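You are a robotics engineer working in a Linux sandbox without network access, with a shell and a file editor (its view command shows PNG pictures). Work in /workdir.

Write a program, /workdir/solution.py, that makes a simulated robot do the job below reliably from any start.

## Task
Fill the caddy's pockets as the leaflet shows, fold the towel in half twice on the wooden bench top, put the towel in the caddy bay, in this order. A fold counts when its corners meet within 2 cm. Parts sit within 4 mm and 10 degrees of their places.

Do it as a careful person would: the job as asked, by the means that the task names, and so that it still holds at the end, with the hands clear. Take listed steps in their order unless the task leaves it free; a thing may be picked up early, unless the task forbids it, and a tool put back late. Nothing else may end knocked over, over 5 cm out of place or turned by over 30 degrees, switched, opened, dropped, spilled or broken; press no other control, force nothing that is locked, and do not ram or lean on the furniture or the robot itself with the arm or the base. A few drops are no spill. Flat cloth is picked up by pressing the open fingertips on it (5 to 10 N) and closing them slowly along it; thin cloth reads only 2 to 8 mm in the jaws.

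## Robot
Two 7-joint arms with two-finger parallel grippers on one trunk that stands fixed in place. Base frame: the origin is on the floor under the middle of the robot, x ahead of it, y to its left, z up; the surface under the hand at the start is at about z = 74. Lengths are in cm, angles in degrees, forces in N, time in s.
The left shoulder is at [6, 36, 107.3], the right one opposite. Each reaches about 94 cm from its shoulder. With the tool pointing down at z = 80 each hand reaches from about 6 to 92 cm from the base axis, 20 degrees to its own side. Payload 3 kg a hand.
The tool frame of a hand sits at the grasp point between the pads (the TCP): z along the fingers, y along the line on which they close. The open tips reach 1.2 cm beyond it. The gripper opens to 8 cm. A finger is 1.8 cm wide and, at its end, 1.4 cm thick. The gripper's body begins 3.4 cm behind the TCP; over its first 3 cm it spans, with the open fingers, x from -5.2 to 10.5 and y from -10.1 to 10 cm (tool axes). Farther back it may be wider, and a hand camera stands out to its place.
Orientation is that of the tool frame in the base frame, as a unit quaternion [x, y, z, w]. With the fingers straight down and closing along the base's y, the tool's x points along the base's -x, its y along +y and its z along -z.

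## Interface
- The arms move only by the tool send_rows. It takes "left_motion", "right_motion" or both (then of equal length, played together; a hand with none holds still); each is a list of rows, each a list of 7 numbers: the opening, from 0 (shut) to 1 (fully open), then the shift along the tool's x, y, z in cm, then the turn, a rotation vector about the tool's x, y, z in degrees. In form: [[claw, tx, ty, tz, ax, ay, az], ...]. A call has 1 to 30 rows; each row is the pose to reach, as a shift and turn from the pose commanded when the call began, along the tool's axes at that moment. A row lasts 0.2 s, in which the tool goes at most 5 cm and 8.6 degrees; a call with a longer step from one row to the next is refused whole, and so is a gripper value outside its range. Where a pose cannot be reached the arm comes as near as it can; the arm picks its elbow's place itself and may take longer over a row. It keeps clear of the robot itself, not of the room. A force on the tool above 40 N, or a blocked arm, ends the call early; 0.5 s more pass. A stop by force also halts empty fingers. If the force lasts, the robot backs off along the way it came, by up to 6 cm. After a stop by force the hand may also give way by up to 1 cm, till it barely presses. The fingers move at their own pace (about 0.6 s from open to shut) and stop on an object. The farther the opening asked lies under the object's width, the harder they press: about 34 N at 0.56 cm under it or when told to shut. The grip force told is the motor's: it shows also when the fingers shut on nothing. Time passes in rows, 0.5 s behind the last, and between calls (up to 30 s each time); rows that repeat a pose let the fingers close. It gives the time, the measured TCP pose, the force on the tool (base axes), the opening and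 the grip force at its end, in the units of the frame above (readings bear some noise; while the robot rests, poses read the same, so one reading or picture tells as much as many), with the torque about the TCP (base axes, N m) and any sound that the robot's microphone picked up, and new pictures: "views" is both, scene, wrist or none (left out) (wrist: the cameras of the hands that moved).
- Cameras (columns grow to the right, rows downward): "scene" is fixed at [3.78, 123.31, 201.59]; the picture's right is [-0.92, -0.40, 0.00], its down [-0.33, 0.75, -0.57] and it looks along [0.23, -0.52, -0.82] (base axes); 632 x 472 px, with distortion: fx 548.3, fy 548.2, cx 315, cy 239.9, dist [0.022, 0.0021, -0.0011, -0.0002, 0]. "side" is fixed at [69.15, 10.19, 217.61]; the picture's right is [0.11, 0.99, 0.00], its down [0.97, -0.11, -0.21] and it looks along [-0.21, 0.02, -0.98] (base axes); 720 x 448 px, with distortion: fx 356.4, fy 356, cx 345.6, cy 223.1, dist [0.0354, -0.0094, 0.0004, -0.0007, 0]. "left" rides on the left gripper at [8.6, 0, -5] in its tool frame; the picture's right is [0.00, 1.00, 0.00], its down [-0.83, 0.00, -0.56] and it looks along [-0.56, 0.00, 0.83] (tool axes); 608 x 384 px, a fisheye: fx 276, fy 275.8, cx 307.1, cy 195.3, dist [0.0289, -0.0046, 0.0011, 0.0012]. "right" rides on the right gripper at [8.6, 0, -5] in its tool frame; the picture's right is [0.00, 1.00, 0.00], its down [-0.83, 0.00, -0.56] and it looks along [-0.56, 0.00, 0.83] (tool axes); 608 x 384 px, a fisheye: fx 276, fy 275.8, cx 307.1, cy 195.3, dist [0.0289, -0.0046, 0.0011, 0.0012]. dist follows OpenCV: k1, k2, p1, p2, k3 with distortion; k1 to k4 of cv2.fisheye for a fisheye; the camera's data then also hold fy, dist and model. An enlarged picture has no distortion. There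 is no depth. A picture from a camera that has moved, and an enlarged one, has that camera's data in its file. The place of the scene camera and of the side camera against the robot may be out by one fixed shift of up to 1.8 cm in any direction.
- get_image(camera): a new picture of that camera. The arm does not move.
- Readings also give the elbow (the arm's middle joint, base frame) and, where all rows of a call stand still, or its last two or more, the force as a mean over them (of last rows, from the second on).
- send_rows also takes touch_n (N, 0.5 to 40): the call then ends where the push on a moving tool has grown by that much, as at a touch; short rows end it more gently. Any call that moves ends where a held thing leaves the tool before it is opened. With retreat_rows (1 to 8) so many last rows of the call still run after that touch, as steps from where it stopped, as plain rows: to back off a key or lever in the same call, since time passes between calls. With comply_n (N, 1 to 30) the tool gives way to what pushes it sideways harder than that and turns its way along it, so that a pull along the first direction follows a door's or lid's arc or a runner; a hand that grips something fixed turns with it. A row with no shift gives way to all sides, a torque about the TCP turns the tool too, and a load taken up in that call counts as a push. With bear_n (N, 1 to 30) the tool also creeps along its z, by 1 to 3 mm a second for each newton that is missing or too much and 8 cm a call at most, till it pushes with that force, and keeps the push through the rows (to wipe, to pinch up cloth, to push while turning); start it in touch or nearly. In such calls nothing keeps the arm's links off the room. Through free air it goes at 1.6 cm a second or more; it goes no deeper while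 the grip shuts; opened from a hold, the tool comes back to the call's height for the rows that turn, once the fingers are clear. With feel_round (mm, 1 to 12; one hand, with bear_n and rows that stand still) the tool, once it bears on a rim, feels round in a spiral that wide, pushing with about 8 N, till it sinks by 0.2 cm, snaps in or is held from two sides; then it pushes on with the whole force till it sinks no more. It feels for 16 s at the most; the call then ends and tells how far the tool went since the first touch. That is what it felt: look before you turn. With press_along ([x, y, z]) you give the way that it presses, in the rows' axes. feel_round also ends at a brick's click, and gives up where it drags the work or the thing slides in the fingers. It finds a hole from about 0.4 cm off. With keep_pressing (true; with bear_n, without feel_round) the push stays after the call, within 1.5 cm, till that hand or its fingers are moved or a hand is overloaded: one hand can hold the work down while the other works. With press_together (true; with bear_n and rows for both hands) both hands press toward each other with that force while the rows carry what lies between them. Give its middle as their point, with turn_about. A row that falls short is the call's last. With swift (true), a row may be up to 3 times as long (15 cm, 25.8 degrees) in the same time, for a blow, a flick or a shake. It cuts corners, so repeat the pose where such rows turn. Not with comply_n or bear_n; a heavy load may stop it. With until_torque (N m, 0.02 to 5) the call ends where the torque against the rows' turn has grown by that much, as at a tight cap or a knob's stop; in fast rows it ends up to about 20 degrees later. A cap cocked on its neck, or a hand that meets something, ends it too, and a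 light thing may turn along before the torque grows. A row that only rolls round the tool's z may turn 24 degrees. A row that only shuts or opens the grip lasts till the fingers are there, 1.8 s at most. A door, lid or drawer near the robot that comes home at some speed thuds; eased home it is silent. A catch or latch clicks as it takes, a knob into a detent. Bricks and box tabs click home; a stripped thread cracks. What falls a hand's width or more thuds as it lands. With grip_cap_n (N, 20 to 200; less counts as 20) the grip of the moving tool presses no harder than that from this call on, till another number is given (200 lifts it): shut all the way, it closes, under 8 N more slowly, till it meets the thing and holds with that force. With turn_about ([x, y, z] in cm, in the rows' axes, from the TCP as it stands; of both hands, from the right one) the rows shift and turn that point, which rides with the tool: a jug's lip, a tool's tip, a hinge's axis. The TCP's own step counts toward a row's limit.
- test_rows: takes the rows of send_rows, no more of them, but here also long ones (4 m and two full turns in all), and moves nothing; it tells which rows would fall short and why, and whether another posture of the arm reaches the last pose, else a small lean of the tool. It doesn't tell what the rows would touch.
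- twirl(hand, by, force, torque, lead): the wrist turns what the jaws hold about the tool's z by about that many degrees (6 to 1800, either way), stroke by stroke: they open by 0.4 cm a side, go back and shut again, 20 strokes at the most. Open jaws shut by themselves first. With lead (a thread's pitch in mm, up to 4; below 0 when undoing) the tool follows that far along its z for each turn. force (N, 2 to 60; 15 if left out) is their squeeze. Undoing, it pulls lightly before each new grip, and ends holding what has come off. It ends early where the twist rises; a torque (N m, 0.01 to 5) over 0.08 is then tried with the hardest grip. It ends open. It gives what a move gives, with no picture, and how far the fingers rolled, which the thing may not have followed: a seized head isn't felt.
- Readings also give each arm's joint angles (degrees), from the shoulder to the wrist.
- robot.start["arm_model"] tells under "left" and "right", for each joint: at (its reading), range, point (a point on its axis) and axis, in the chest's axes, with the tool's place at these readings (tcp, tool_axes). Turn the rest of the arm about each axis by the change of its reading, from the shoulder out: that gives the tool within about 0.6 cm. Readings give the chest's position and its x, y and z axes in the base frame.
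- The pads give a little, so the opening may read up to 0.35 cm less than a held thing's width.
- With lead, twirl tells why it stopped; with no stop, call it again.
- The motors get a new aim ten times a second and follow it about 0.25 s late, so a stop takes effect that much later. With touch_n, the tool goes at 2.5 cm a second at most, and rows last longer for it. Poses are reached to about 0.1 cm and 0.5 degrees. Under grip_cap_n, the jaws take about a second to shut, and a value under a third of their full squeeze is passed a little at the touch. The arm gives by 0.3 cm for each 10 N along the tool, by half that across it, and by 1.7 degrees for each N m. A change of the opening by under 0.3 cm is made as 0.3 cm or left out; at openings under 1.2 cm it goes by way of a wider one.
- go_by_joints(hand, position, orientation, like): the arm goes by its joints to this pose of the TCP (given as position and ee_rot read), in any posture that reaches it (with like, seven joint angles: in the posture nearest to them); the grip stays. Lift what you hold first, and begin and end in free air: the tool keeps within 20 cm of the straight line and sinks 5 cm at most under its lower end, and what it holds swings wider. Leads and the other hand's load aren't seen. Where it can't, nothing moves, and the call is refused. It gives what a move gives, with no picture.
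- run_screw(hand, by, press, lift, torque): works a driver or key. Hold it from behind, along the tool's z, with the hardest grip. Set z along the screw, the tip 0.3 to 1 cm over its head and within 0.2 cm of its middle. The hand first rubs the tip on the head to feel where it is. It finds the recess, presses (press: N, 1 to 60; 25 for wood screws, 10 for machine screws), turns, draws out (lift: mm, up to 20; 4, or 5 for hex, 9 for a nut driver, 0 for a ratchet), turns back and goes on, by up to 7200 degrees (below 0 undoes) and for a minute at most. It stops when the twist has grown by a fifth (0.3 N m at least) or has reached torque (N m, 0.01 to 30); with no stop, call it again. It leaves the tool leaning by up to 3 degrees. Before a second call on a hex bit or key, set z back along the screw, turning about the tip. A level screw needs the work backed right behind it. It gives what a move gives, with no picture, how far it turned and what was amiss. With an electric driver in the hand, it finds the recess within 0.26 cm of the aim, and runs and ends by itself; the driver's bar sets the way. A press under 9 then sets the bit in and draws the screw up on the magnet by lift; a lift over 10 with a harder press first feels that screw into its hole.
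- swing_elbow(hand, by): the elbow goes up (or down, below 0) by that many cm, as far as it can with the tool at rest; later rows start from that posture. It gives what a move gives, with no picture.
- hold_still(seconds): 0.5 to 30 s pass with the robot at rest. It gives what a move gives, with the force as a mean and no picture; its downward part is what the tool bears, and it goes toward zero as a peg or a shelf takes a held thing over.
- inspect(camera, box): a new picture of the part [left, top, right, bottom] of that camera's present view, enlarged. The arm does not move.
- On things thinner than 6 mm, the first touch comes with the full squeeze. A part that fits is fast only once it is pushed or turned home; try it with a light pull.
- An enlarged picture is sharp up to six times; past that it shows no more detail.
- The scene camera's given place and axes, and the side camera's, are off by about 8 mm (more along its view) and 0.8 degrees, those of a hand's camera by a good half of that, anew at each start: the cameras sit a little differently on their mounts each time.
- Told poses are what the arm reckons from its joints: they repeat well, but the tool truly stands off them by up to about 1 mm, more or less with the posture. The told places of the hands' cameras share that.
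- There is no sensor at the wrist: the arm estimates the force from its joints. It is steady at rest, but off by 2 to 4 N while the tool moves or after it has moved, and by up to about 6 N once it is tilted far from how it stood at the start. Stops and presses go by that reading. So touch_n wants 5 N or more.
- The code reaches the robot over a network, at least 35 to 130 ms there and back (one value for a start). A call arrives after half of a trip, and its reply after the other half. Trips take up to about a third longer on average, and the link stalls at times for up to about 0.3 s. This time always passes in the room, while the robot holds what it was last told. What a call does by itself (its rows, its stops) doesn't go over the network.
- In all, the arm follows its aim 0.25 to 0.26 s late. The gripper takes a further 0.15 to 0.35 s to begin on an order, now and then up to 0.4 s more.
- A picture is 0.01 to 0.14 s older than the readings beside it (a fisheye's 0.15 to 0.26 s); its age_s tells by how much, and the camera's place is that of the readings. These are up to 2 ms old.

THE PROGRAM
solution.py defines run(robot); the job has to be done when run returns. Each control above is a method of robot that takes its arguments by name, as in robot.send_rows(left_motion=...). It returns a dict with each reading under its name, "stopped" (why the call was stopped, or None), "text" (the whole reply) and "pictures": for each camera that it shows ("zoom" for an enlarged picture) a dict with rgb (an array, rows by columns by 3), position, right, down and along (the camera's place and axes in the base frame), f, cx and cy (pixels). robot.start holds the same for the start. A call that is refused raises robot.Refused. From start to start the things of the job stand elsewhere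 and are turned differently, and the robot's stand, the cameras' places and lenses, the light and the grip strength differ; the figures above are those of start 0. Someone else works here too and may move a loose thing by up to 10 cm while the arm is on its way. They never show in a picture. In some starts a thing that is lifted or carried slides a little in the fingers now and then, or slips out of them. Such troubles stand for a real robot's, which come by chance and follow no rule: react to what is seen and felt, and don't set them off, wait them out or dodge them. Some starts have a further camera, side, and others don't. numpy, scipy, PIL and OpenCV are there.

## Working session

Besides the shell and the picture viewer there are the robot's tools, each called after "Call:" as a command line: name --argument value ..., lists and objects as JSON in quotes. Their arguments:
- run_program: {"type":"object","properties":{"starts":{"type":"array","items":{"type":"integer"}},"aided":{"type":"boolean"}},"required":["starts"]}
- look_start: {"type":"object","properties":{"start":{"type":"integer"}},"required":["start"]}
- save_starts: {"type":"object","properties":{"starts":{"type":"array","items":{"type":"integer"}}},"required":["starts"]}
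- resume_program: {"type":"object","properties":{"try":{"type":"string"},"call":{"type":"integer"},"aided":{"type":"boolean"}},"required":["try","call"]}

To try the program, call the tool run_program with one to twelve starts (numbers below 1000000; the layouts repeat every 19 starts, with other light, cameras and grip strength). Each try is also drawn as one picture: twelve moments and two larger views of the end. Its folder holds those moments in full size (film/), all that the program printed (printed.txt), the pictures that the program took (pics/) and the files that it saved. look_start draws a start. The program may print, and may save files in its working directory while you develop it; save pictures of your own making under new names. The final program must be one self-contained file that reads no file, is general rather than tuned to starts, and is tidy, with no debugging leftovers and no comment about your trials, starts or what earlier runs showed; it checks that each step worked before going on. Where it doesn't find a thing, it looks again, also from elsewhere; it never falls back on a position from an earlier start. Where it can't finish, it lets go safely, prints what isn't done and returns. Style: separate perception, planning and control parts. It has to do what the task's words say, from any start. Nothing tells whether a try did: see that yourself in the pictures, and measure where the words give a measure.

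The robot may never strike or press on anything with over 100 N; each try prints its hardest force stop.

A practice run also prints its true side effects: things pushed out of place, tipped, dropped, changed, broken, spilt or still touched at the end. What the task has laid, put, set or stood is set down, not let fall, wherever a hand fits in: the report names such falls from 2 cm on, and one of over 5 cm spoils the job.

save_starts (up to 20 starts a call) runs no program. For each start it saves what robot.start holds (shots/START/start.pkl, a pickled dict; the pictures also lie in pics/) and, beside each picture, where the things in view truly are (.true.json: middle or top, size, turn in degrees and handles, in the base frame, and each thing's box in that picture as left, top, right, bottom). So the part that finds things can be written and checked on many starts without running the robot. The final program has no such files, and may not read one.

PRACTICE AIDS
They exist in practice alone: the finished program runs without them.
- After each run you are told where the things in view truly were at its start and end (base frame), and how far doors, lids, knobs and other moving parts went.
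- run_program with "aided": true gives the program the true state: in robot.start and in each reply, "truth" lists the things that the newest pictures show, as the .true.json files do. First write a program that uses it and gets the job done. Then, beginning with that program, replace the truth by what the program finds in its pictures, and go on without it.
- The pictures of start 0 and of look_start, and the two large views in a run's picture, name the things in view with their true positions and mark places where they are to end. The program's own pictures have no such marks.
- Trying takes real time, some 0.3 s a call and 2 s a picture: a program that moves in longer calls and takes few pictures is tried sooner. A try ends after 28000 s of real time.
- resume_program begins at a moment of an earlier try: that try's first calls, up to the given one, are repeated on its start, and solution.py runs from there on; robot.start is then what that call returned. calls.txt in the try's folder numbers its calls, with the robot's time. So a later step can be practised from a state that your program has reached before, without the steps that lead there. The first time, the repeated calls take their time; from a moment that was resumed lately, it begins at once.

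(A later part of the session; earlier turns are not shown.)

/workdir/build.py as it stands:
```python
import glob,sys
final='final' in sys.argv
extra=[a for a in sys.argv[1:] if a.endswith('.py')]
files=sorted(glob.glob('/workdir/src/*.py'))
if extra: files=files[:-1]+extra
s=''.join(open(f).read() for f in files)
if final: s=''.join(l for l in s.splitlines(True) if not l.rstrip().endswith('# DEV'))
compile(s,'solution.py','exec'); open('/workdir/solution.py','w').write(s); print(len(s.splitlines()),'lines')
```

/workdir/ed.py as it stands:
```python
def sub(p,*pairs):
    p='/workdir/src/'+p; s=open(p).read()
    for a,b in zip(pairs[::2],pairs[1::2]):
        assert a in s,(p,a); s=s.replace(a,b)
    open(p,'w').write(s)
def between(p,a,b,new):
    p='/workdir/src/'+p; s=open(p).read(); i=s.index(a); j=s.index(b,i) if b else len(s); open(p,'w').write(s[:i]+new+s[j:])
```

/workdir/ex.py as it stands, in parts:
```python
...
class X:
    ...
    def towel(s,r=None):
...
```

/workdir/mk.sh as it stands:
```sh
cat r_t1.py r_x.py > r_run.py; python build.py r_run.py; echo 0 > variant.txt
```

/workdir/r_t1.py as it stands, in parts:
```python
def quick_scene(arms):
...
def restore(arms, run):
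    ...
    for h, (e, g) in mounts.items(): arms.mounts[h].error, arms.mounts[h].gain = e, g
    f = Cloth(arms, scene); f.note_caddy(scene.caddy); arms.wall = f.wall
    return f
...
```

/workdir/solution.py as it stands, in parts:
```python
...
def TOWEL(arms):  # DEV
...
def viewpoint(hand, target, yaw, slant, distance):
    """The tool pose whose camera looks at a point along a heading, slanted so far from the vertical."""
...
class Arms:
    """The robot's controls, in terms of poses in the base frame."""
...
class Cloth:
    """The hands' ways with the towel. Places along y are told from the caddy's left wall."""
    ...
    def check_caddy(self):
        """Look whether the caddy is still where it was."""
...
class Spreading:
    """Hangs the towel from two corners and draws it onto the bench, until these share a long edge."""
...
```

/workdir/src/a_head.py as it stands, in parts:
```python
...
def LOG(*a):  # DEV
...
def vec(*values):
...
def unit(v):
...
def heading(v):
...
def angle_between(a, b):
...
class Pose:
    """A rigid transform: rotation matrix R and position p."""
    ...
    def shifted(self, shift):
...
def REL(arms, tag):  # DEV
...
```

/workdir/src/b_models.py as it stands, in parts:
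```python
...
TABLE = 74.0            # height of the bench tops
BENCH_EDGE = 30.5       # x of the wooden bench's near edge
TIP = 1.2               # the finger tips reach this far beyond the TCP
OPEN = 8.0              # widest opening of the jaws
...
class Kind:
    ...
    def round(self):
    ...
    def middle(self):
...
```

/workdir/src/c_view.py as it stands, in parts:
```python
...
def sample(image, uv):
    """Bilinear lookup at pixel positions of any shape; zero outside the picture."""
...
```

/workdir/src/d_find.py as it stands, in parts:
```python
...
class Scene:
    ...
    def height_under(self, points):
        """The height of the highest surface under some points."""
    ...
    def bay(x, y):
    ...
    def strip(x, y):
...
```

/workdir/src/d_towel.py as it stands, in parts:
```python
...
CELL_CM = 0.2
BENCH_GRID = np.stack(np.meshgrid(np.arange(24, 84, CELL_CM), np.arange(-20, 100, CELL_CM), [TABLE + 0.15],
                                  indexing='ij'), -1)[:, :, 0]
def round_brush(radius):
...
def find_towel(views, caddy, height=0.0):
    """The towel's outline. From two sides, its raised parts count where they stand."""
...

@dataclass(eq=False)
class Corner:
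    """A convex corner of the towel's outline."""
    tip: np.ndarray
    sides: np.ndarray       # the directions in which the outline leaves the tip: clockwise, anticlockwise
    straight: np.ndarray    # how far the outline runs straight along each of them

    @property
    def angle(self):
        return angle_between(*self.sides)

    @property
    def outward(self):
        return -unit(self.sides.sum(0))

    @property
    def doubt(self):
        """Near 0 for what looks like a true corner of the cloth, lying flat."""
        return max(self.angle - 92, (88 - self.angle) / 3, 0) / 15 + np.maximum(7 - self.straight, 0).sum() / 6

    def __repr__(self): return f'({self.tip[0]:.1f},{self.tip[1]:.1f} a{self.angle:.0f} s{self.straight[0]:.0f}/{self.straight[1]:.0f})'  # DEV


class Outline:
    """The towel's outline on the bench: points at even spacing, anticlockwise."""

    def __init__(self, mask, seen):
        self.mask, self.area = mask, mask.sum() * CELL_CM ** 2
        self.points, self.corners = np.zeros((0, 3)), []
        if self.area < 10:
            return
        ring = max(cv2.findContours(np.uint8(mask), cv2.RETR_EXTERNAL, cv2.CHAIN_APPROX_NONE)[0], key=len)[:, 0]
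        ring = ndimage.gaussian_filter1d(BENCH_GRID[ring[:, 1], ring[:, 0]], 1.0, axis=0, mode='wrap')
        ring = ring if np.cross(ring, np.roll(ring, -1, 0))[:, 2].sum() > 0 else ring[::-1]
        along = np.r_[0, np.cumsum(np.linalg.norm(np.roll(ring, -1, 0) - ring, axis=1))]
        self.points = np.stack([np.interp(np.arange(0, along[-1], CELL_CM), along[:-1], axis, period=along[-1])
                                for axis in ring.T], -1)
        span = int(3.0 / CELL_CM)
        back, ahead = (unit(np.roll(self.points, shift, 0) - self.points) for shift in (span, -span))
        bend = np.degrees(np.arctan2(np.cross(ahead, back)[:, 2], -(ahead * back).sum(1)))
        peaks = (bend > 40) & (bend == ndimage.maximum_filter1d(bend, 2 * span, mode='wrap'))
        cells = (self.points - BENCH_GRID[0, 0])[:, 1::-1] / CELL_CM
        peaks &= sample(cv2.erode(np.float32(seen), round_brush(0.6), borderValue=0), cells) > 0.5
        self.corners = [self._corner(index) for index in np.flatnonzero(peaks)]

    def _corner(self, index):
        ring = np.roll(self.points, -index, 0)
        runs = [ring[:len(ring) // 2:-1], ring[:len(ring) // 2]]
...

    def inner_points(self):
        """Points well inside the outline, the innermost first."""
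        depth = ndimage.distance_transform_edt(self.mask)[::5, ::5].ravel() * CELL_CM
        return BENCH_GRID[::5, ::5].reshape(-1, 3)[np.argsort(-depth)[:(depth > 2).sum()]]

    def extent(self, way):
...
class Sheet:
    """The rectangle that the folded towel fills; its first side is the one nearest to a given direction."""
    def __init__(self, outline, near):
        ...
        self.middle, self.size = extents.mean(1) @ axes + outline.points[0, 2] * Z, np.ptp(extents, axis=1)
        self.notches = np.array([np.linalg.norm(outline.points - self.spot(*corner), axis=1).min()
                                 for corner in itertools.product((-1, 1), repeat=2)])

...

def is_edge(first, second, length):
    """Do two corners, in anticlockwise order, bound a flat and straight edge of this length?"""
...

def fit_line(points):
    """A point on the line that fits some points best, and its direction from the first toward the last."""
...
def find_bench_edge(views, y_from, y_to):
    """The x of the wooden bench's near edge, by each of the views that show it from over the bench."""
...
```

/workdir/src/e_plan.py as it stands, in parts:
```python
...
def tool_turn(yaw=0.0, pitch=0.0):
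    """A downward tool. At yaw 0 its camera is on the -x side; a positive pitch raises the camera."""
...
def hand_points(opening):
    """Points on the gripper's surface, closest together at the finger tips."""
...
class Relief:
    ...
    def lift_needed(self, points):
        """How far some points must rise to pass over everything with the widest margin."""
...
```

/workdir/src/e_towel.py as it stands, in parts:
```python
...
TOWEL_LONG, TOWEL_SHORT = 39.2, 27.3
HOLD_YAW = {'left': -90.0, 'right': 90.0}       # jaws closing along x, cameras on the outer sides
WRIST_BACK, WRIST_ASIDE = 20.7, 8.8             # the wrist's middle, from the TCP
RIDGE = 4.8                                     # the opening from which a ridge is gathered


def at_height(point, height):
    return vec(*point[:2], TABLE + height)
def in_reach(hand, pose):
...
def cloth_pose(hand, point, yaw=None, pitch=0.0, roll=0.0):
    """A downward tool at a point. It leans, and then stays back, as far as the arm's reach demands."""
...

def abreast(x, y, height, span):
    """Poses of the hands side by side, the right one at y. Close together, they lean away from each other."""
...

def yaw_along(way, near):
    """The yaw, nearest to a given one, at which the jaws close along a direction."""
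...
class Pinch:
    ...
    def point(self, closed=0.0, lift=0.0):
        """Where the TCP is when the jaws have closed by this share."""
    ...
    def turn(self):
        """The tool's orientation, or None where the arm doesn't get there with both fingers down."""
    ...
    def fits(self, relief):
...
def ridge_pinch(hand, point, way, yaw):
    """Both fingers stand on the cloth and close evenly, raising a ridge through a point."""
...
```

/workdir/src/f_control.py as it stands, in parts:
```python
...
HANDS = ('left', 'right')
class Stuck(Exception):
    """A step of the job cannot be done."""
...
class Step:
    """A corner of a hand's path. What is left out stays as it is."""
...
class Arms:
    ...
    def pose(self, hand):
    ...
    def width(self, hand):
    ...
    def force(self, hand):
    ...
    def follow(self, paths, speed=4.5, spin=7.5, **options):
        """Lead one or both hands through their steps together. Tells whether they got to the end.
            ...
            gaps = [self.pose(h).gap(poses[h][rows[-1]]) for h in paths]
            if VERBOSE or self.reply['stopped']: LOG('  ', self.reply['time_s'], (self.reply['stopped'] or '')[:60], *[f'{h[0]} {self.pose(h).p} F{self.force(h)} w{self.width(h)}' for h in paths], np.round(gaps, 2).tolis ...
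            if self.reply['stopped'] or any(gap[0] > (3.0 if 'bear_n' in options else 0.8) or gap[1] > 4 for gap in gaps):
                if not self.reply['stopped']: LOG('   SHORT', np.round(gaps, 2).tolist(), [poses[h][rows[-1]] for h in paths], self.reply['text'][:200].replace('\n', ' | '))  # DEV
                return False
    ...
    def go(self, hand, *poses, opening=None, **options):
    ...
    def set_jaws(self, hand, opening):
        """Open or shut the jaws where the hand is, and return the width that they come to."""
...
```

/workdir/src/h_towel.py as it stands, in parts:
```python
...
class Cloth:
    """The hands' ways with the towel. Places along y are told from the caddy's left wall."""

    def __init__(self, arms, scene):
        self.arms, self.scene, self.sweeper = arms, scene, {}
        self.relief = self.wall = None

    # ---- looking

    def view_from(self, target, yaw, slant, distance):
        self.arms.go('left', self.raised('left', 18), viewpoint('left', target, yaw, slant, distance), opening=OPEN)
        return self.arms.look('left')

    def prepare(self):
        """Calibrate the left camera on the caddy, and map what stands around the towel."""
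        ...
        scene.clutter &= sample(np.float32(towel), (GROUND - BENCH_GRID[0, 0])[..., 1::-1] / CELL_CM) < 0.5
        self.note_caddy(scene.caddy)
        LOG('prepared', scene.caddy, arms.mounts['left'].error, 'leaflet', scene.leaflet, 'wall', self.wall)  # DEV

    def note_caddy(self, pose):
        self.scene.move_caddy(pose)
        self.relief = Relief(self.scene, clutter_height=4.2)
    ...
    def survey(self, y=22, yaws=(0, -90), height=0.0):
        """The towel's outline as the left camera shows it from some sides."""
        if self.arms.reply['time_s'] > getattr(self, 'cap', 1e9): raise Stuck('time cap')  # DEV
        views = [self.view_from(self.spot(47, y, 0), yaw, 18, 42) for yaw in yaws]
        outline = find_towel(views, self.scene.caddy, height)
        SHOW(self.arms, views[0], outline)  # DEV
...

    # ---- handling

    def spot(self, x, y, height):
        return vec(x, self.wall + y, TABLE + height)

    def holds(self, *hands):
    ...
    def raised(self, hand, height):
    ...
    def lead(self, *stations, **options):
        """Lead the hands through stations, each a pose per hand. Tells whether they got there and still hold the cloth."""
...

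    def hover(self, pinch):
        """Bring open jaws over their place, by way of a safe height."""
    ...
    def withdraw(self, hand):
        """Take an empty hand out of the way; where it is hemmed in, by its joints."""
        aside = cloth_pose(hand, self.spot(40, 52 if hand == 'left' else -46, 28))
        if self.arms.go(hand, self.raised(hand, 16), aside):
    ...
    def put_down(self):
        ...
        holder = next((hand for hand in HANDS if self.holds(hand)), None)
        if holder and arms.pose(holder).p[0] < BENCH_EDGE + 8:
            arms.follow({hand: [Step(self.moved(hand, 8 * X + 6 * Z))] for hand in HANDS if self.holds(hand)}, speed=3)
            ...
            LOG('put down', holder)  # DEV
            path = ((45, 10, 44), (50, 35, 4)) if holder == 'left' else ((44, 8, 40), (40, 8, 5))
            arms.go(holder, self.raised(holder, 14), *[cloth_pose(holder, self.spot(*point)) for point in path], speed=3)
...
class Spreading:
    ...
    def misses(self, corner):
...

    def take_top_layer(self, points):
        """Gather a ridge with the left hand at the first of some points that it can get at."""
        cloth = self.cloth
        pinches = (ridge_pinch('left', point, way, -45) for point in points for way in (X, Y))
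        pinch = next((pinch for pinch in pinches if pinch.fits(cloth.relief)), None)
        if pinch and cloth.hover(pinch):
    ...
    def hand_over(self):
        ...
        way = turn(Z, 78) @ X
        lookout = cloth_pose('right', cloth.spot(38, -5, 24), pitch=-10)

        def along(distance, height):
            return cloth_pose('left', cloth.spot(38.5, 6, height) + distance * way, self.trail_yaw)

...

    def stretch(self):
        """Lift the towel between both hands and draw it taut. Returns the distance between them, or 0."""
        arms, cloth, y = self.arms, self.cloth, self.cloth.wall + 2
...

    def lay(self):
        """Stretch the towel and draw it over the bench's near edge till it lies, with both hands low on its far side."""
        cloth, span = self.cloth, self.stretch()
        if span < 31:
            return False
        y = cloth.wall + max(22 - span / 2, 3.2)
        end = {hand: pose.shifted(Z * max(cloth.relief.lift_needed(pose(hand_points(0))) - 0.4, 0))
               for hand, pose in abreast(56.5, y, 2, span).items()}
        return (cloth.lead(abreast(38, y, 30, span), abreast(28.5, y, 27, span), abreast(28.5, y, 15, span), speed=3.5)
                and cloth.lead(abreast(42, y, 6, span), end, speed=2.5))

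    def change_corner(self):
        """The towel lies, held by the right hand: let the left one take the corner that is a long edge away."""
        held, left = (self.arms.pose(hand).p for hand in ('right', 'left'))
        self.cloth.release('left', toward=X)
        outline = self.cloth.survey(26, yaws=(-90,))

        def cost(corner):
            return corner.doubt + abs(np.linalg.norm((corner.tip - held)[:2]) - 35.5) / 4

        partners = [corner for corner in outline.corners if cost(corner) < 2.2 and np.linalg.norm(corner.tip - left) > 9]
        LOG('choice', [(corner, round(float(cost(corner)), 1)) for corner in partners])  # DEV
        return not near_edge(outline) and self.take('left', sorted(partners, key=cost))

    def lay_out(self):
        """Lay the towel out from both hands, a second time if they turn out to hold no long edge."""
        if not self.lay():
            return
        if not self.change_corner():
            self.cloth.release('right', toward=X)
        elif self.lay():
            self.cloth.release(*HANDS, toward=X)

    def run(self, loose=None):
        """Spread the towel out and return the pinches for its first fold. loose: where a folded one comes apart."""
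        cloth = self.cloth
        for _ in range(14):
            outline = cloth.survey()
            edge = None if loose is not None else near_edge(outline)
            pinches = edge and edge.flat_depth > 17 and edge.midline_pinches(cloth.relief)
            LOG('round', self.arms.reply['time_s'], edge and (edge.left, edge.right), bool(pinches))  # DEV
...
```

```bash
cd /workdir && python - <<'EOF'
from ed import *
# ---- perception
sub('d_towel.py', """        cells = (self.points - BENCH_GRID[0, 0])[:, 1::-1] / CELL_CM
        peaks &= sample(cv2.erode(np.float32(seen), round_brush(0.6), borderValue=0), cells) > 0.5
        self.corners = [self._corner(index) for index in np.flatnonzero(peaks)]

    def _corner(self, index):""", """        cells = (self.points - BENCH_GRID[0, 0])[:, 1::-1] / CELL_CM
        free = sample(cv2.erode(np.float32(seen), round_brush(0.6), borderValue=0), cells) > 0.5
        self.all_corners = [self._corner(index) for index in np.flatnonzero(peaks)]
        self.corners = list(itertools.compress(self.all_corners, free[peaks]))

    def _corner(self, index):""",
"""        self.points, self.corners = np.zeros((0, 3)), []
""", """        self.points = np.zeros((0, 3))
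        self.all_corners, self.corners = [], []     # the second list leaves out those that may be partly hidden
""",
'''    def inner_points(self):
        """Points well inside the outline, the innermost first."""
        depth = ndimage.distance_transform_edt(self.mask)[::5, ::5].ravel() * CELL_CM
        return BENCH_GRID[::5, ::5].reshape(-1, 3)[np.argsort(-depth)[:(depth > 2).sum()]]
''', '''    def closest_point(self, point):
        return self.points[np.linalg.norm(self.points - point, axis=1).argmin()]

    def bulge(self, first, second):
        """How far the outline strays from the straight line between two corners."""
        return max(np.linalg.norm(self.closest_point(point) - point) for point in np.linspace(first.tip, second.tip, 20))

    def inner_points(self):
        """Points well inside the outline, from the near left to the far right."""
        inner = ndimage.distance_transform_edt(self.mask)[::5, ::5] * CELL_CM > 2.8
        return sorted(BENCH_GRID[::5, ::5][inner], key=lambda point: point[0] - point[1])
''',
"""np.linalg.norm(outline.points - self.spot(*corner), axis=1).min()
                                 for corner in itertools.product((-1, 1), repeat=2)])""",
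"""np.linalg.norm(outline.closest_point(spot) - spot)
                                 for spot in itertools.starmap(self.spot, itertools.product((-1, 1), repeat=2))])""")
between('d_towel.py', 'def is_edge(', 'def fit_line(', '')
# ---- planning
between('e_towel.py', 'def abreast(', 'def yaw_along(', '''def abreast(point, span, roll=0.0):
    """Poses of the hands side by side, the right one at a point. Close together, they lean away from each other."""
    pitch = -np.clip(2 * (34 - span), 0, 25)
    return {hand: cloth_pose(hand, point + span * (hand == 'left') * Y, pitch=pitch, roll=roll) for hand in HANDS}


def scoop_pose(lower_tip, opening, tilt=SCOOP_TILT, pitch=SCOOP_PITCH):
    """The left tool tilted toward the robot, by its lower finger's tip. The arm needs the pitch to tilt it there."""
    R = turn(Y, -tilt) @ tool_turn(90, pitch)
    return Pose(lower_tip + opening / 2 * turn(Y, -tilt) @ X - (TIP + 0.2) * R[:, 2], R)


''')
sub('e_towel.py', """RIDGE = 4.8                                     # the opening from which a ridge is gathered
""", """RIDGE = 4.8                                     # the opening from which a ridge is gathered
SCOOP_TILT, SCOOP_PITCH = 45.0, 16.0            # how the tool leans to take the towel from the bench's edge
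OVERHANG = 2.4                                  # how far the towel juts out for that
""")
s=open('src/e_towel.py').read()
s=s[:s.index('@dataclass(eq=False)\nclass Edge:')]+'''@dataclass(eq=False)
class Edge:
    """The towel's long edge on the near side, by its two corners."""
    outline: Outline
    left: Corner
    right: Corner

    @property
    def along(self):
        return unit(self.left.tip - self.right.tip)

    @property
    def shortfall(self):
        return TOWEL_LONG - np.linalg.norm(self.left.tip - self.right.tip)

    @property
    def is_flat(self):
        """Does the towel lie flat from this edge to beyond its midline, as its corners and sides tell?"""
        return (abs(self.shortfall) < 1.2 and max(self.left.doubt, self.right.doubt) < 0.8
                and min(self.left.straight[0], self.right.straight[1]) > 17)

    def midline_pinches(self, relief):
        """Pinches of both ends of the towel's long midline, or None."""
        inward, pinches = np.cross(self.along, Z), []
        for hand, corner, way in (('left', self.left, -self.along), ('right', self.right, self.along)):
            end = self.outline.closest_point(corner.tip + (TOWEL_SHORT / 2 - 0.45) * inward)
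            choice = (ridge_pinch(hand, end + inset * way, -inward, HOLD_YAW[hand]) for inset in (1.6, 2.4, 3.2))
            pinches.append(next((pinch for pinch in choice if pinch.fits(relief)), None))
        return pinches if all(pinches) else None


def near_edge(outline):
    """The towel's long edge, if it lies straight and faces the robot; else None."""
    for left, right in itertools.permutations(outline.all_corners, 2):
        edge = Edge(outline, left, right)
        if (-1.5 < edge.shortfall < 2.4 and angle_between(edge.along, Y) < 30 and max(left.doubt, right.doubt) < 2.2
                and angle_between(left.sides[1], -edge.along) < 30 and outline.bulge(left, right) < 1.6):
            return edge
    return None


def is_folded(outline):
    """Does the towel lie in a neat rectangle, half its size or less?"""
    return outline.area < 0.55 * TOWEL_LONG * TOWEL_SHORT and Sheet(outline, X).notches.max() < 2.6
'''
open('src/e_towel.py','w').write(s)

# ---- control
sub('h_towel.py', '''    """The hands' ways with the towel. Places along y are told from the caddy's left wall."""''',
 '''    """The hands' ways with the towel. Places are told from the bench's near edge and the caddy's left wall."""''',
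"""        self.relief = self.wall = None

    # ---- looking
""", """        self.relief = self.wall = None
        self.edges = []         # the bench's edge, as each view showed it

    # ---- looking

    @property
    def edge(self):
        return np.median(self.edges)
""",
"""        self.note_caddy(scene.caddy)
        LOG('prepared',""", """        self.note_caddy(scene.caddy)
        self.edges = find_bench_edge(views, self.wall + 5, self.wall + 45)
        if not self.edges:
            raise Stuck("the bench's edge was not found")
        LOG('prepared', np.round(self.edges, 1),""",
"""        views = [self.view_from(self.spot(47, y, 0), yaw, 18, 42) for yaw in yaws]
""", """        views = [self.view_from(self.spot(16.5, y, 0), yaw, 18, 42) for yaw in yaws]
        self.edges += find_bench_edge(views, self.wall + 5, self.wall + 45)
""",
"""    # ---- handling

    def spot(self, x, y, height):
        return vec(x, self.wall + y, TABLE + height)
""", """    def find(self):
        \"\"\"The towel's outline, wherever it lies on the bench or in the bay.\"\"\"
        for y in (22, -10, 50, -35):
            outline = self.survey(y)
            if outline.area > 60:
                return outline
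        raise Stuck('the towel was not found')

    # ---- handling

    def spot(self, x, y, height):
        return vec(self.edge + x, self.wall + y, TABLE + height)
""",
"""    def hover(self, pinch):""", """    def stretch(self, point, span, step, most):
        \"\"\"Move the left hand away from the right one, at a point, till the cloth pulls. Returns their distance, or 0.\"\"\"
        slack = self.arms.force('right')
        tr = []  # DEV
        while span < most and (self.arms.force('right') - slack)[1] < 2.5:
            span += step
            if not (self.carry('left', abreast(point, span)['left']) and self.holds('right')):
                return 0.0
            tr.append((round(float(span), 1), round(float((self.arms.force('right') - slack)[1]), 1)))  # DEV
        LOG('stretched', tr[-3:], len(tr), self.arms.width('left'), self.arms.width('right'))  # DEV
        return span - 0.8 * step

    def hover(self, pinch):""",
"self.spot(40, 52 if hand == 'left' else -46, 28)", "self.spot(10, 52 if hand == 'left' else -46, 28)",
"arms.pose(holder).p[0] < BENCH_EDGE + 8", "arms.pose(holder).p[0] < self.edge + 8",
"((45, 10, 44), (50, 35, 4)) if holder == 'left' else ((44, 8, 40), (40, 8, 5))", "((15, 10, 44), (20, 35, 4)) if holder == 'left' else ((14, 8, 40), (10, 8, 5))",
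"cloth.spot(38, -5, 24)", "cloth.spot(7.5, -5, 24)",
"cloth.spot(38.5, 6, height) + distance * way, self.trail_yaw)", "cloth.spot(8, 6, height) + distance * way, -70)")
s=open('src/h_towel.py').read()
s=s[:s.index('    def stretch(self):\n')]+'''    def lay(self):
        """Stretch the towel and draw it over the bench's near edge till it lies, with both hands low on its far side."""
        arms, cloth, start = self.arms, self.cloth, self.cloth.spot(8.5, 2, 34)
        span = np.clip(np.linalg.norm(arms.pose('left').p - arms.pose('right').p) - 3, 23, 42)
        if not cloth.lead({hand: cloth.raised(hand, 12) for hand in HANDS}, abreast(start, span), speed=4):
            return False
        span = cloth.stretch(start, span, 1.2, 47)
        if span < 28:
            return False

        def at(x, height, roll=0):
            return abreast(cloth.spot(x, max(22 - span / 2, 3.2), height), span, roll)

        end = {hand: pose.shifted(Z * max(cloth.relief.lift_needed(pose(hand_points(0))) - 0.4, 0)) for hand, pose in at(27.5, 2).items()}
        cloth.lead(at(7.5, 30), at(-1.5, 27, 12), at(-1.5, 15, 12), speed=3.5)
        return cloth.holds(*HANDS) and cloth.lead(at(11.5, 6), end, speed=2.5)

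    def change_corner(self):
        """The towel lies on the slant, held by the right hand: let the left one take the corner that is a long edge away."""
        held, left = (self.arms.pose(hand).p for hand in ('right', 'left'))
        self.cloth.release('left', toward=X)
        outline = self.cloth.survey(26, yaws=(-90,))

        def cost(corner):
            return corner.doubt + abs(np.linalg.norm((corner.tip - held)[:2]) - 35.5) / 4

        partners = [corner for corner in outline.corners if cost(corner) < 2.4 and corner.tip[1] < left[1] - 9]
        LOG('choice', [(corner, round(float(cost(corner)), 1)) for corner in partners])  # DEV
        return self.take('left', sorted(partners, key=cost))

    def lay_out(self):
        """Lay the towel out from both hands, a second time if they turn out to hold no long edge."""
        if not self.lay():
            return
        if not self.change_corner():
            self.cloth.release('right', toward=X)
        elif self.lay():
            self.cloth.release(*HANDS, toward=X)

    def run(self, lay_again=False):
        """Spread the towel out and return the pinches for its first fold."""
        cloth = self.cloth
        for count in range(1, 17):
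            outline = cloth.find()
            edge = near_edge(outline) if outline.area > 0.55 * TOWEL_LONG * TOWEL_SHORT else None
            pinches = edge and edge.is_flat and not lay_again and edge.midline_pinches(cloth.relief)
            LOG('round', self.arms.reply['time_s'], edge and (edge.left, edge.right), bool(pinches))  # DEV
            if pinches:
                return pinches
            if edge and self.misses(edge.left) + self.misses(edge.right) == 0 and self.take('right', [edge.right]):
                if self.take('left', [edge.left]) and self.lay():
                    cloth.release(*HANDS, toward=X)
            else:
                corners = [] if is_folded(outline) or count % 5 == 0 else sorted(outline.corners, key=self.doubt)
                if (self.take('left', corners) or self.take_top_layer(outline)) and self.hand_over():
                    self.lay_out()
            cloth.put_down()
            lay_again = False
        raise Stuck('the towel could not be spread out')


# ======================================================================================
# The job, last steps: the towel is folded twice and laid in the bay
# ======================================================================================

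class Folding:
    """Each fold is made by lifting the towel along the fold's line and drawing it over the bench's near edge."""

    def __init__(self, cloth):
        self.cloth, self.arms = cloth, cloth.arms

    def measure(self, y, near, height):
        outline = self.cloth.survey(y, height=height)
        sheet = Sheet(outline, near) if outline.area > 100 else None
        REL(self.arms, f'{sheet} area {outline.area:.0f}')  # DEV
        return sheet

    def fold_lengthwise(self, pinches):
        """Make the first fold with both hands. Tells whether the towel was laid down."""
        arms, cloth = self.arms, self.cloth
        if not (all(cloth.hover(pinch) for pinch in pinches) and cloth.sweep(*pinches)):
            cloth.release(*HANDS)
            return False
        span = np.linalg.norm(arms.pose('left').p - arms.pose('right').p) - 0.8
        y = 21.5 - span / 2

        def at(x, height):
            return abreast(cloth.spot(x, y, height), span)

        if not cloth.lead({hand: cloth.raised(hand, 8) for hand in HANDS}, at(10, 18), speed=3):
            return False
        span = cloth.stretch(cloth.spot(10, y, 18), span, 0.6, span + 4) if self.taut else span + 0.8
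        if span:
            cloth.lead(at(-2.5, 18), at(-3, 7), speed=2.5)
        if not (span and cloth.holds(*HANDS) and cloth.lead(at(1.5, 3.5), at(13.5, 3.2), at(17.5, 2.2), speed=2)):
            return False
        cloth.release(*HANDS, toward=X)
        return True

    def fold_across(self, strip):
        """Make the second fold with the left hand. Tells whether the towel was laid down.

        A first pinch on the crease raises both layers into a tent, whose faces the jaws then clamp nearer the middle.
        """
        arms, cloth = self.arms, self.cloth
        pinch = ridge_pinch('left', strip.spot(0, 1) - 0.1 * strip.across, -strip.along, 0)
        if not (pinch.fits(cloth.relief) and cloth.hover(pinch) and cloth.sweep(pinch)
                and cloth.carry('left', cloth.raised('left', 5.5), speed=1.0)):
            cloth.release('left')
            return False

        def astride(height):
            return cloth_pose('left', at_height(strip.middle + 2.3 * strip.across, height), pinch.yaw)

        arms.follow({'left': [Step(opening=OPEN, rows=5), Step()]})
        arms.go('left', cloth.raised('left', 7), astride(7), astride(TIP + 0.4), speed=1.2)
        arms.follow({'left': [Step(opening=0.0, rows=8), Step()]})
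        LOG('clamped', arms.width('left'))  # DEV

        def over(x, height, yaw=-90, roll=0):
            return cloth_pose('left', cloth.spot(x, 31, height), yaw, roll=roll)

        if not (cloth.holds('left')
                and cloth.carry('left', cloth.raised('left', 21), over(6.5, 21, -45), over(-2.5, 21), speed=2, spin=5)
                and cloth.carry('left', over(-2.5, 13), over(7.5, 5), over(16.5, 3.3, roll=22), over(21.5, 2.4, roll=22), speed=2)):
            return False
        cloth.release('left', toward=X)
        return True

    def slide(self, packet, spine):
        """Press the open finger tips on the packet and slide it till it lies along x with its spine's middle at a point."""
        arms = self.arms

        def on(spine, along, height):
            return cloth_pose('left', at_height(spine - 7.5 * along, TIP + height), heading(along) + 90)

        start = packet.spot(1, 0), packet.along
        if (arms.follow({'left': [Step(self.cloth.raised('left', 14)), Step(on(*start, 10), 7.0), Step(on(*start, 2))]})
                and arms.go('left', on(*start, 0.5), speed=0.6) and arms.follow({'left': [Step(rows=4)]}, bear_n=6)):
            goal = on(spine + 0.4 * unit(spine - start[0]), X, arms.pose('left').p[2] - TABLE - TIP)
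            arms.follow({'left': [Step(goal), Step()]}, speed=1.0, spin=4, bear_n=6)
        arms.go('left', self.cloth.raised('left', 10), speed=2)

    def jut_out(self, packet):
        """Slide the packet till its open end juts out over the bench's near edge. Returns it as it then lies, or None."""
        cloth, length = self.cloth, packet.size[0]
        for _ in range(3):
            self.slide(packet, cloth.spot(length - OVERHANG, 34.5, 0))
            packet = self.measure(30, X, 0.5)
            LOG('jut', packet and round(cloth.edge + length - packet.spot(1, 0)[0], 2), round(cloth.edge, 2))  # DEV
            if not packet or (abs(cloth.edge + length - OVERHANG - packet.spot(1, 0)[0]) < 0.5 and abs(heading(packet.along)) < 5):
                return packet
        return None

    def scoop(self, y):
        """Pass one finger under what juts out from the bench at y, and clamp it by its faces. Tells whether the hand holds it."""
        arms, cloth = self.arms, self.cloth

        def at(x, height, opening=OPEN, **lean):
            return scoop_pose(vec(cloth.edge + x, y, TABLE + height), opening, **lean)

        way_in = [cloth_pose('left', vec(cloth.edge + 14, y, TABLE + 18), 90), at(9.5, 14, tilt=0, pitch=25), at(1.5, 8, pitch=25), at(-3.7, 2)]
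        under = arms.go('left', cloth.raised('left', 18), *way_in, opening=OPEN, speed=3, spin=6)
        under = under and arms.go('left', at(-3.7, -1.3), at(-0.6, -3.6), speed=1.2)
        if under and arms.follow({'left': [Step(at(-0.6, -2.4, 7.0), 7.0, rows=3), Step(at(-0.9, -0.5, 4.0), 4.0, rows=5), Step(),
                                           Step(at(-0.4, 0.5, 0.4), 0.0, rows=7), Step(rows=2)]}) and cloth.holds('left'):
            LOG('scooped', arms.width('left'), arms.reply['left_joint angles'])  # DEV
            hang = cloth_pose('left', vec(cloth.edge + 12, y, TABLE + 24), 90, SCOOP_PITCH)
            return cloth.carry('left', at(4, 10, 0.4, pitch=25), at(12, 22, 0.4, tilt=0, pitch=25), hang, speed=2, spin=5)
        arms.set_jaws('left', OPEN)
        arms.go('left', *[pose for pose in way_in[::-1] if pose.p[2] > arms.pose('left').p[2]], speed=2, spin=6)
        return False

    def stow(self, packet):
        """Lift the packet by its open end and draw it over the caddy's near wall into the bay. Tells whether it was laid there."""
        cloth, caddy = self.cloth, self.cloth.scene.caddy
        packet = self.jut_out(packet)
        if not (packet and self.scoop(packet.spot(-0.8, 0)[1])):
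            return False

        def over(x, height, roll=0):
            return cloth_pose('left', caddy((x, 4.5, height)), heading(caddy.R[:, 0]) - 90, SCOOP_PITCH, roll)

        if not (cloth.carry('left', over(-12, 24), over(-19, 24), speed=2.5, spin=6)
                and cloth.carry('left', over(-19, 16), over(-9, 8), over(1, 4.5, 12), over(5.5, 3.2, 12), speed=2)):
            return False
        cloth.release('left', toward=X)
        return True
'''
open('src/h_towel.py','w').write(s)
sub('h_towel.py', '''    def take_top_layer(self, points):
        """Gather a ridge with the left hand at the first of some points that it can get at."""
        cloth = self.cloth
        pinches = (ridge_pinch('left', point, way, -45) for point in points for way in (X, Y))
''', '''    def take_top_layer(self, outline):
        """Gather a ridge inside the outline with the left hand, and lift it. Tells whether it holds."""
        cloth = self.cloth
        points = (at_height(point, cloth.scene.height_under([point]) - TABLE + 0.4) for point in outline.inner_points())
        pinches = (ridge_pinch('left', point, way, -45) for point in points for way in (X, Y))
''')
sub('f_control.py', "self.reply['text'][:200].replace", "self.reply['text'][-420:].replace", "(self.reply['stopped'] or '')[:60]", "(self.reply['stopped'] or '')[:110]")
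EOF
grep -n "CADDY_BODY" -A9 src/b_models.py | head -24; sed -n 1,12p src/b_models.py
```

```text
145:CADDY_BODY = [box(30.6, 28.4, (0, CADDY_FLOOR)), box(30.6, (-14.2, -6.0), (0, FOAM_TOP))]
146:CADDY_BODY += [box(30.6, (y, y + 0.4), (0, CADDY_RIM)) for y in (-14.2, -6.2, 13.8)]
147:CADDY_BODY += [box((x, x + 0.4), 28.4, (0, CADDY_RIM)) for x in (-15.3, 14.9)]
148-
149-# The spares board has a block with two holes for cells at its +x end.
150-BOARD_TOP, BLOCK_TOP = 1.1, 2.5
151-BOARD = [box((-14.8, 10.7), 9.0, (0, BOARD_TOP), 'brown'), box((10.7, 14.8), 9.0, (0, BLOCK_TOP))]
152-BLOCK_HOLES = [(12.4, -2.2), (12.4, 2.2)]
153-
154-# The leaflet leans back from its foot; its frame is at the right end of the foot.
155-LEAFLET = [Solid(np.array([(x, y, z) for x, z in ((0, 0), (20, 0), (12, 27), (20, 27)) for y in (0, 43)], float))]


# ======================================================================================
# Models: the shapes of the hand and of the things
# ======================================================================================

TABLE = 74.0            # height of the bench tops
BENCH_EDGE = 30.5       # x of the wooden bench's near edge
TIP = 1.2               # the finger tips reach this far beyond the TCP
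OPEN = 8.0              # widest opening of the jaws
```

```bash
cd /workdir && cat > t26.py <<'EOF'
exec(open('t25.py').read().split("if __name__")[0])
import sys
for s in sys.argv[2:]:
    caddy,wall,m=state(f'{sys.argv[1]}_start{s}'); fs=sorted(glob.glob(f'runs/{sys.argv[1]}_start{s}/pics/*_left.png'))
    V=[view(f,m) for f in fs][5:]; out=[]
    for a,b in zip(V,V[1:]):
        if min(a.pose.p[2],b.pose.p[2])>112 and abs(a.pose.R[0,2]-.31)<.05 and abs(b.pose.R[1,2]+.31)<.05:
            o=find_towel([a,b],caddy); e=near_edge(o)
            out.append(f'{o.area:.0f}'+('F' if is_folded(o) else '')+(f'E{e.shortfall:.1f}'+('!' if e.is_flat else '') if e else ''))
    print(s,*out)
EOF
python t26.py 090 38 39 40 41 42 43 46 47 48 49 52 53
```

```text
38 261 426 624 1010 971E0.0! 518F 276F 274F
39 321 570 314 333 242 252
40 346 496 522 1018E0.4 561
41 258 566 386 420 256 562
42 331 585 1044E-0.2! 534FE-1.2 278F 278F
43 243 469 410 556 390
46 231 247 857E-0.2! 516F 518F 520F
47 274 239 275 273 423 923E-0.7! 542FE-0.7 271F 297
48 253 1048E-0.5! 538FE-0.3 280F 297F
49 293 826E0.1! 523FE0.3 276F 281F
52 338 898 449 811E0.3 496 290
53 320 1003E-0.1! 531F 303 289
```

```bash
cd /workdir && cat > t27.py <<'EOF'
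exec(open('t25.py').read().split("if __name__")[0])
for s,A in ((38,1010),(52,898)):
    caddy,wall,m=state(f'090_start{s}'); fs=sorted(glob.glob(f'runs/090_start{s}/pics/*_left.png'))
    V=[view(f,m) for f in fs][5:]
    for a,b in zip(V,V[1:]):
        if min(a.pose.p[2],b.pose.p[2])>112 and abs(a.pose.R[0,2]-.31)<.05 and abs(b.pose.R[1,2]+.31)<.05:
            o=find_towel([a,b],caddy)
            if round(o.area)==A:
                print(o.all_corners)
                for l,r in itertools.permutations(o.all_corners,2):
                    e=Edge(o,l,r)
                    if angle_between(e.along,Y)<30: print(l,r,e.shortfall,l.doubt,r.doubt,angle_between(l.sides[1],-e.along),o.bulge(l,r))
EOF
python t27.py
```

```text
[(35.2,25.9 a94 s35/26), (61.4,28.5 a100 s26/36), (59.0,65.0 a74 s3/11), (34.3,64.8 a108 s21/7)]
(59.0,65.0 a74 s3/11) (61.4,28.5 a100 s26/36) 2.6103876748131682 0.9974827534804043 0.525855643933816 79.4746390716129 0.4839797793585566
(34.3,64.8 a108 s21/7) (35.2,25.9 a94 s35/26) 0.35178870013806574 1.1017871490522742 0.15452034450531565 18.774562546129182 1.868460220250192
[(39.7,13.5 a101 s25/20), (61.2,18.4 a43 s2/5), (60.9,51.0 a92 s29/24), (34.5,51.5 a102 s24/16)]
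(60.9,51.0 a92 s29/24) (39.7,13.5 a101 s25/20) -3.8709258787959016 0.0 0.5723143232908512 69.7362737415921 11.148877440298063
(60.9,51.0 a92 s29/24) (61.2,18.4 a43 s2/5) 6.592199930613631 0.0 2.129715190351393 99.8186006288547 2.7285642331092625
(34.5,51.5 a102 s24/16) (39.7,13.5 a101 s25/20) 0.8194487368287824 0.6863440630104094 0.5723143232908512 13.03999672714822 2.2675454700404623
```

```bash
cd /workdir && python - <<'EOF'
from ed import *
sub('e_towel.py','outline.bulge(left, right) < 1.6','outline.bulge(left, right) < 2.8')
s=open('r_t1.py').read()
s=s.replace("f = Cloth(arms, scene); f.note_caddy(scene.caddy); arms.wall = f.wall","f = Cloth(arms, scene); f.note_caddy(scene.caddy); arms.wall = f.wall; f.edges = [30.42]")
open('r_t1.py','w').write(s)
EOF
cat > r_x.py <<'EOF'
def closeups(cloth, tag, target, views):
    for i, (yaw, slant, dist) in enumerate(views):
        v = cloth.view_from(target, yaw, slant, dist)
        pickle.dump((v.raw, v.told.p, v.told.R, v.tool.p, v.tool.R, v.width if hasattr(v, 'width') else v.opening, target, TOWEL(cloth.arms)), open(f'c_{tag}_{i}.pkl', 'wb'))
def run(robot):
    arms = Arms(robot); cloth = quick_scene(arms); cloth.cap = 640
    s, f = Spreading(cloth), Folding(cloth)
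    n = int(os.getcwd().split('start')[-1])
    try:
        for cycle in range(4):
            cloth.cap = 640; f.taut = (n + cycle) % 3 > 0
            pinches = s.run(); LOG('SPREAD', arms.reply['time_s'], 'taut', f.taut); cloth.cap = 1e9
            ok = f.fold_lengthwise(pinches); cloth.put_down()
            strip = f.measure(22, Y, 0.15)
            if not (ok and strip and strip.size[1] < 17): continue
            for _ in range(3):
                ok = f.fold_across(strip); cloth.put_down()
                packet = f.measure(30 if ok else 22, X if ok else Y, 0.5 if ok else 0.15)
                if ok: break
                strip = packet
            if not (ok and packet and packet.size[1] < 16 and packet.size[0] < 22): continue
            closeups(cloth, f'p{cycle}', packet.spot(-1, -1), [(-60, 10, 22), (-160, 50, 26)])
            cloth.check_caddy()
            ok = f.stow(packet); cloth.put_down()
            f.measure(-10, X, 1.1)
            cloth.check_caddy(); LOG('CYCLE END', arms.reply['time_s'])
            if arms.reply['time_s'] > 520: break
    except Stuck as e: LOG('STUCK', e)
    except Exception: LOG(__import__('traceback').format_exc())
EOF
sh mk.sh; python -c "
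import ast,sys;ast.parse(open('solution.py').read())"; python -m pyflakes solution.py 2>/dev/null | head; python - <<'EOF'
exec(open('/workdir/dev.py').read())
for y,sl,d in [(-60,10,22),(-160,50,26)]:
    p=viewpoint('left',vec(35.5,62,74),y,sl,d); print(p,in_reach('left',p),p(hand_points(8.0))[:,2].min())
print(scoop_pose(vec(30,56,70.4),8.0))
EOF
```

```text
2457 lines
<[36.5  60.26 87.6 ] yaw 120.0 z [-0.2   0.35 -0.91]> True 86.13530934643605
<[43.76 68.09 88.28] yaw 36.4 z [-0.22 -0.16 -0.96]> True 86.87550638975264
<[31.88 56.39 74.18] yaw -101.5 z [ 0.68 -0.28 -0.68]>
```

```bash
cd /workdir && sed -i 's/\[(-60, 10, 22), (-160, 50, 26)\]/[(-60, 10, 22), (-160, 50, 26), (-100, 55, 26)]/' r_x.py && sh mk.sh
```

```text
2457 lines
```

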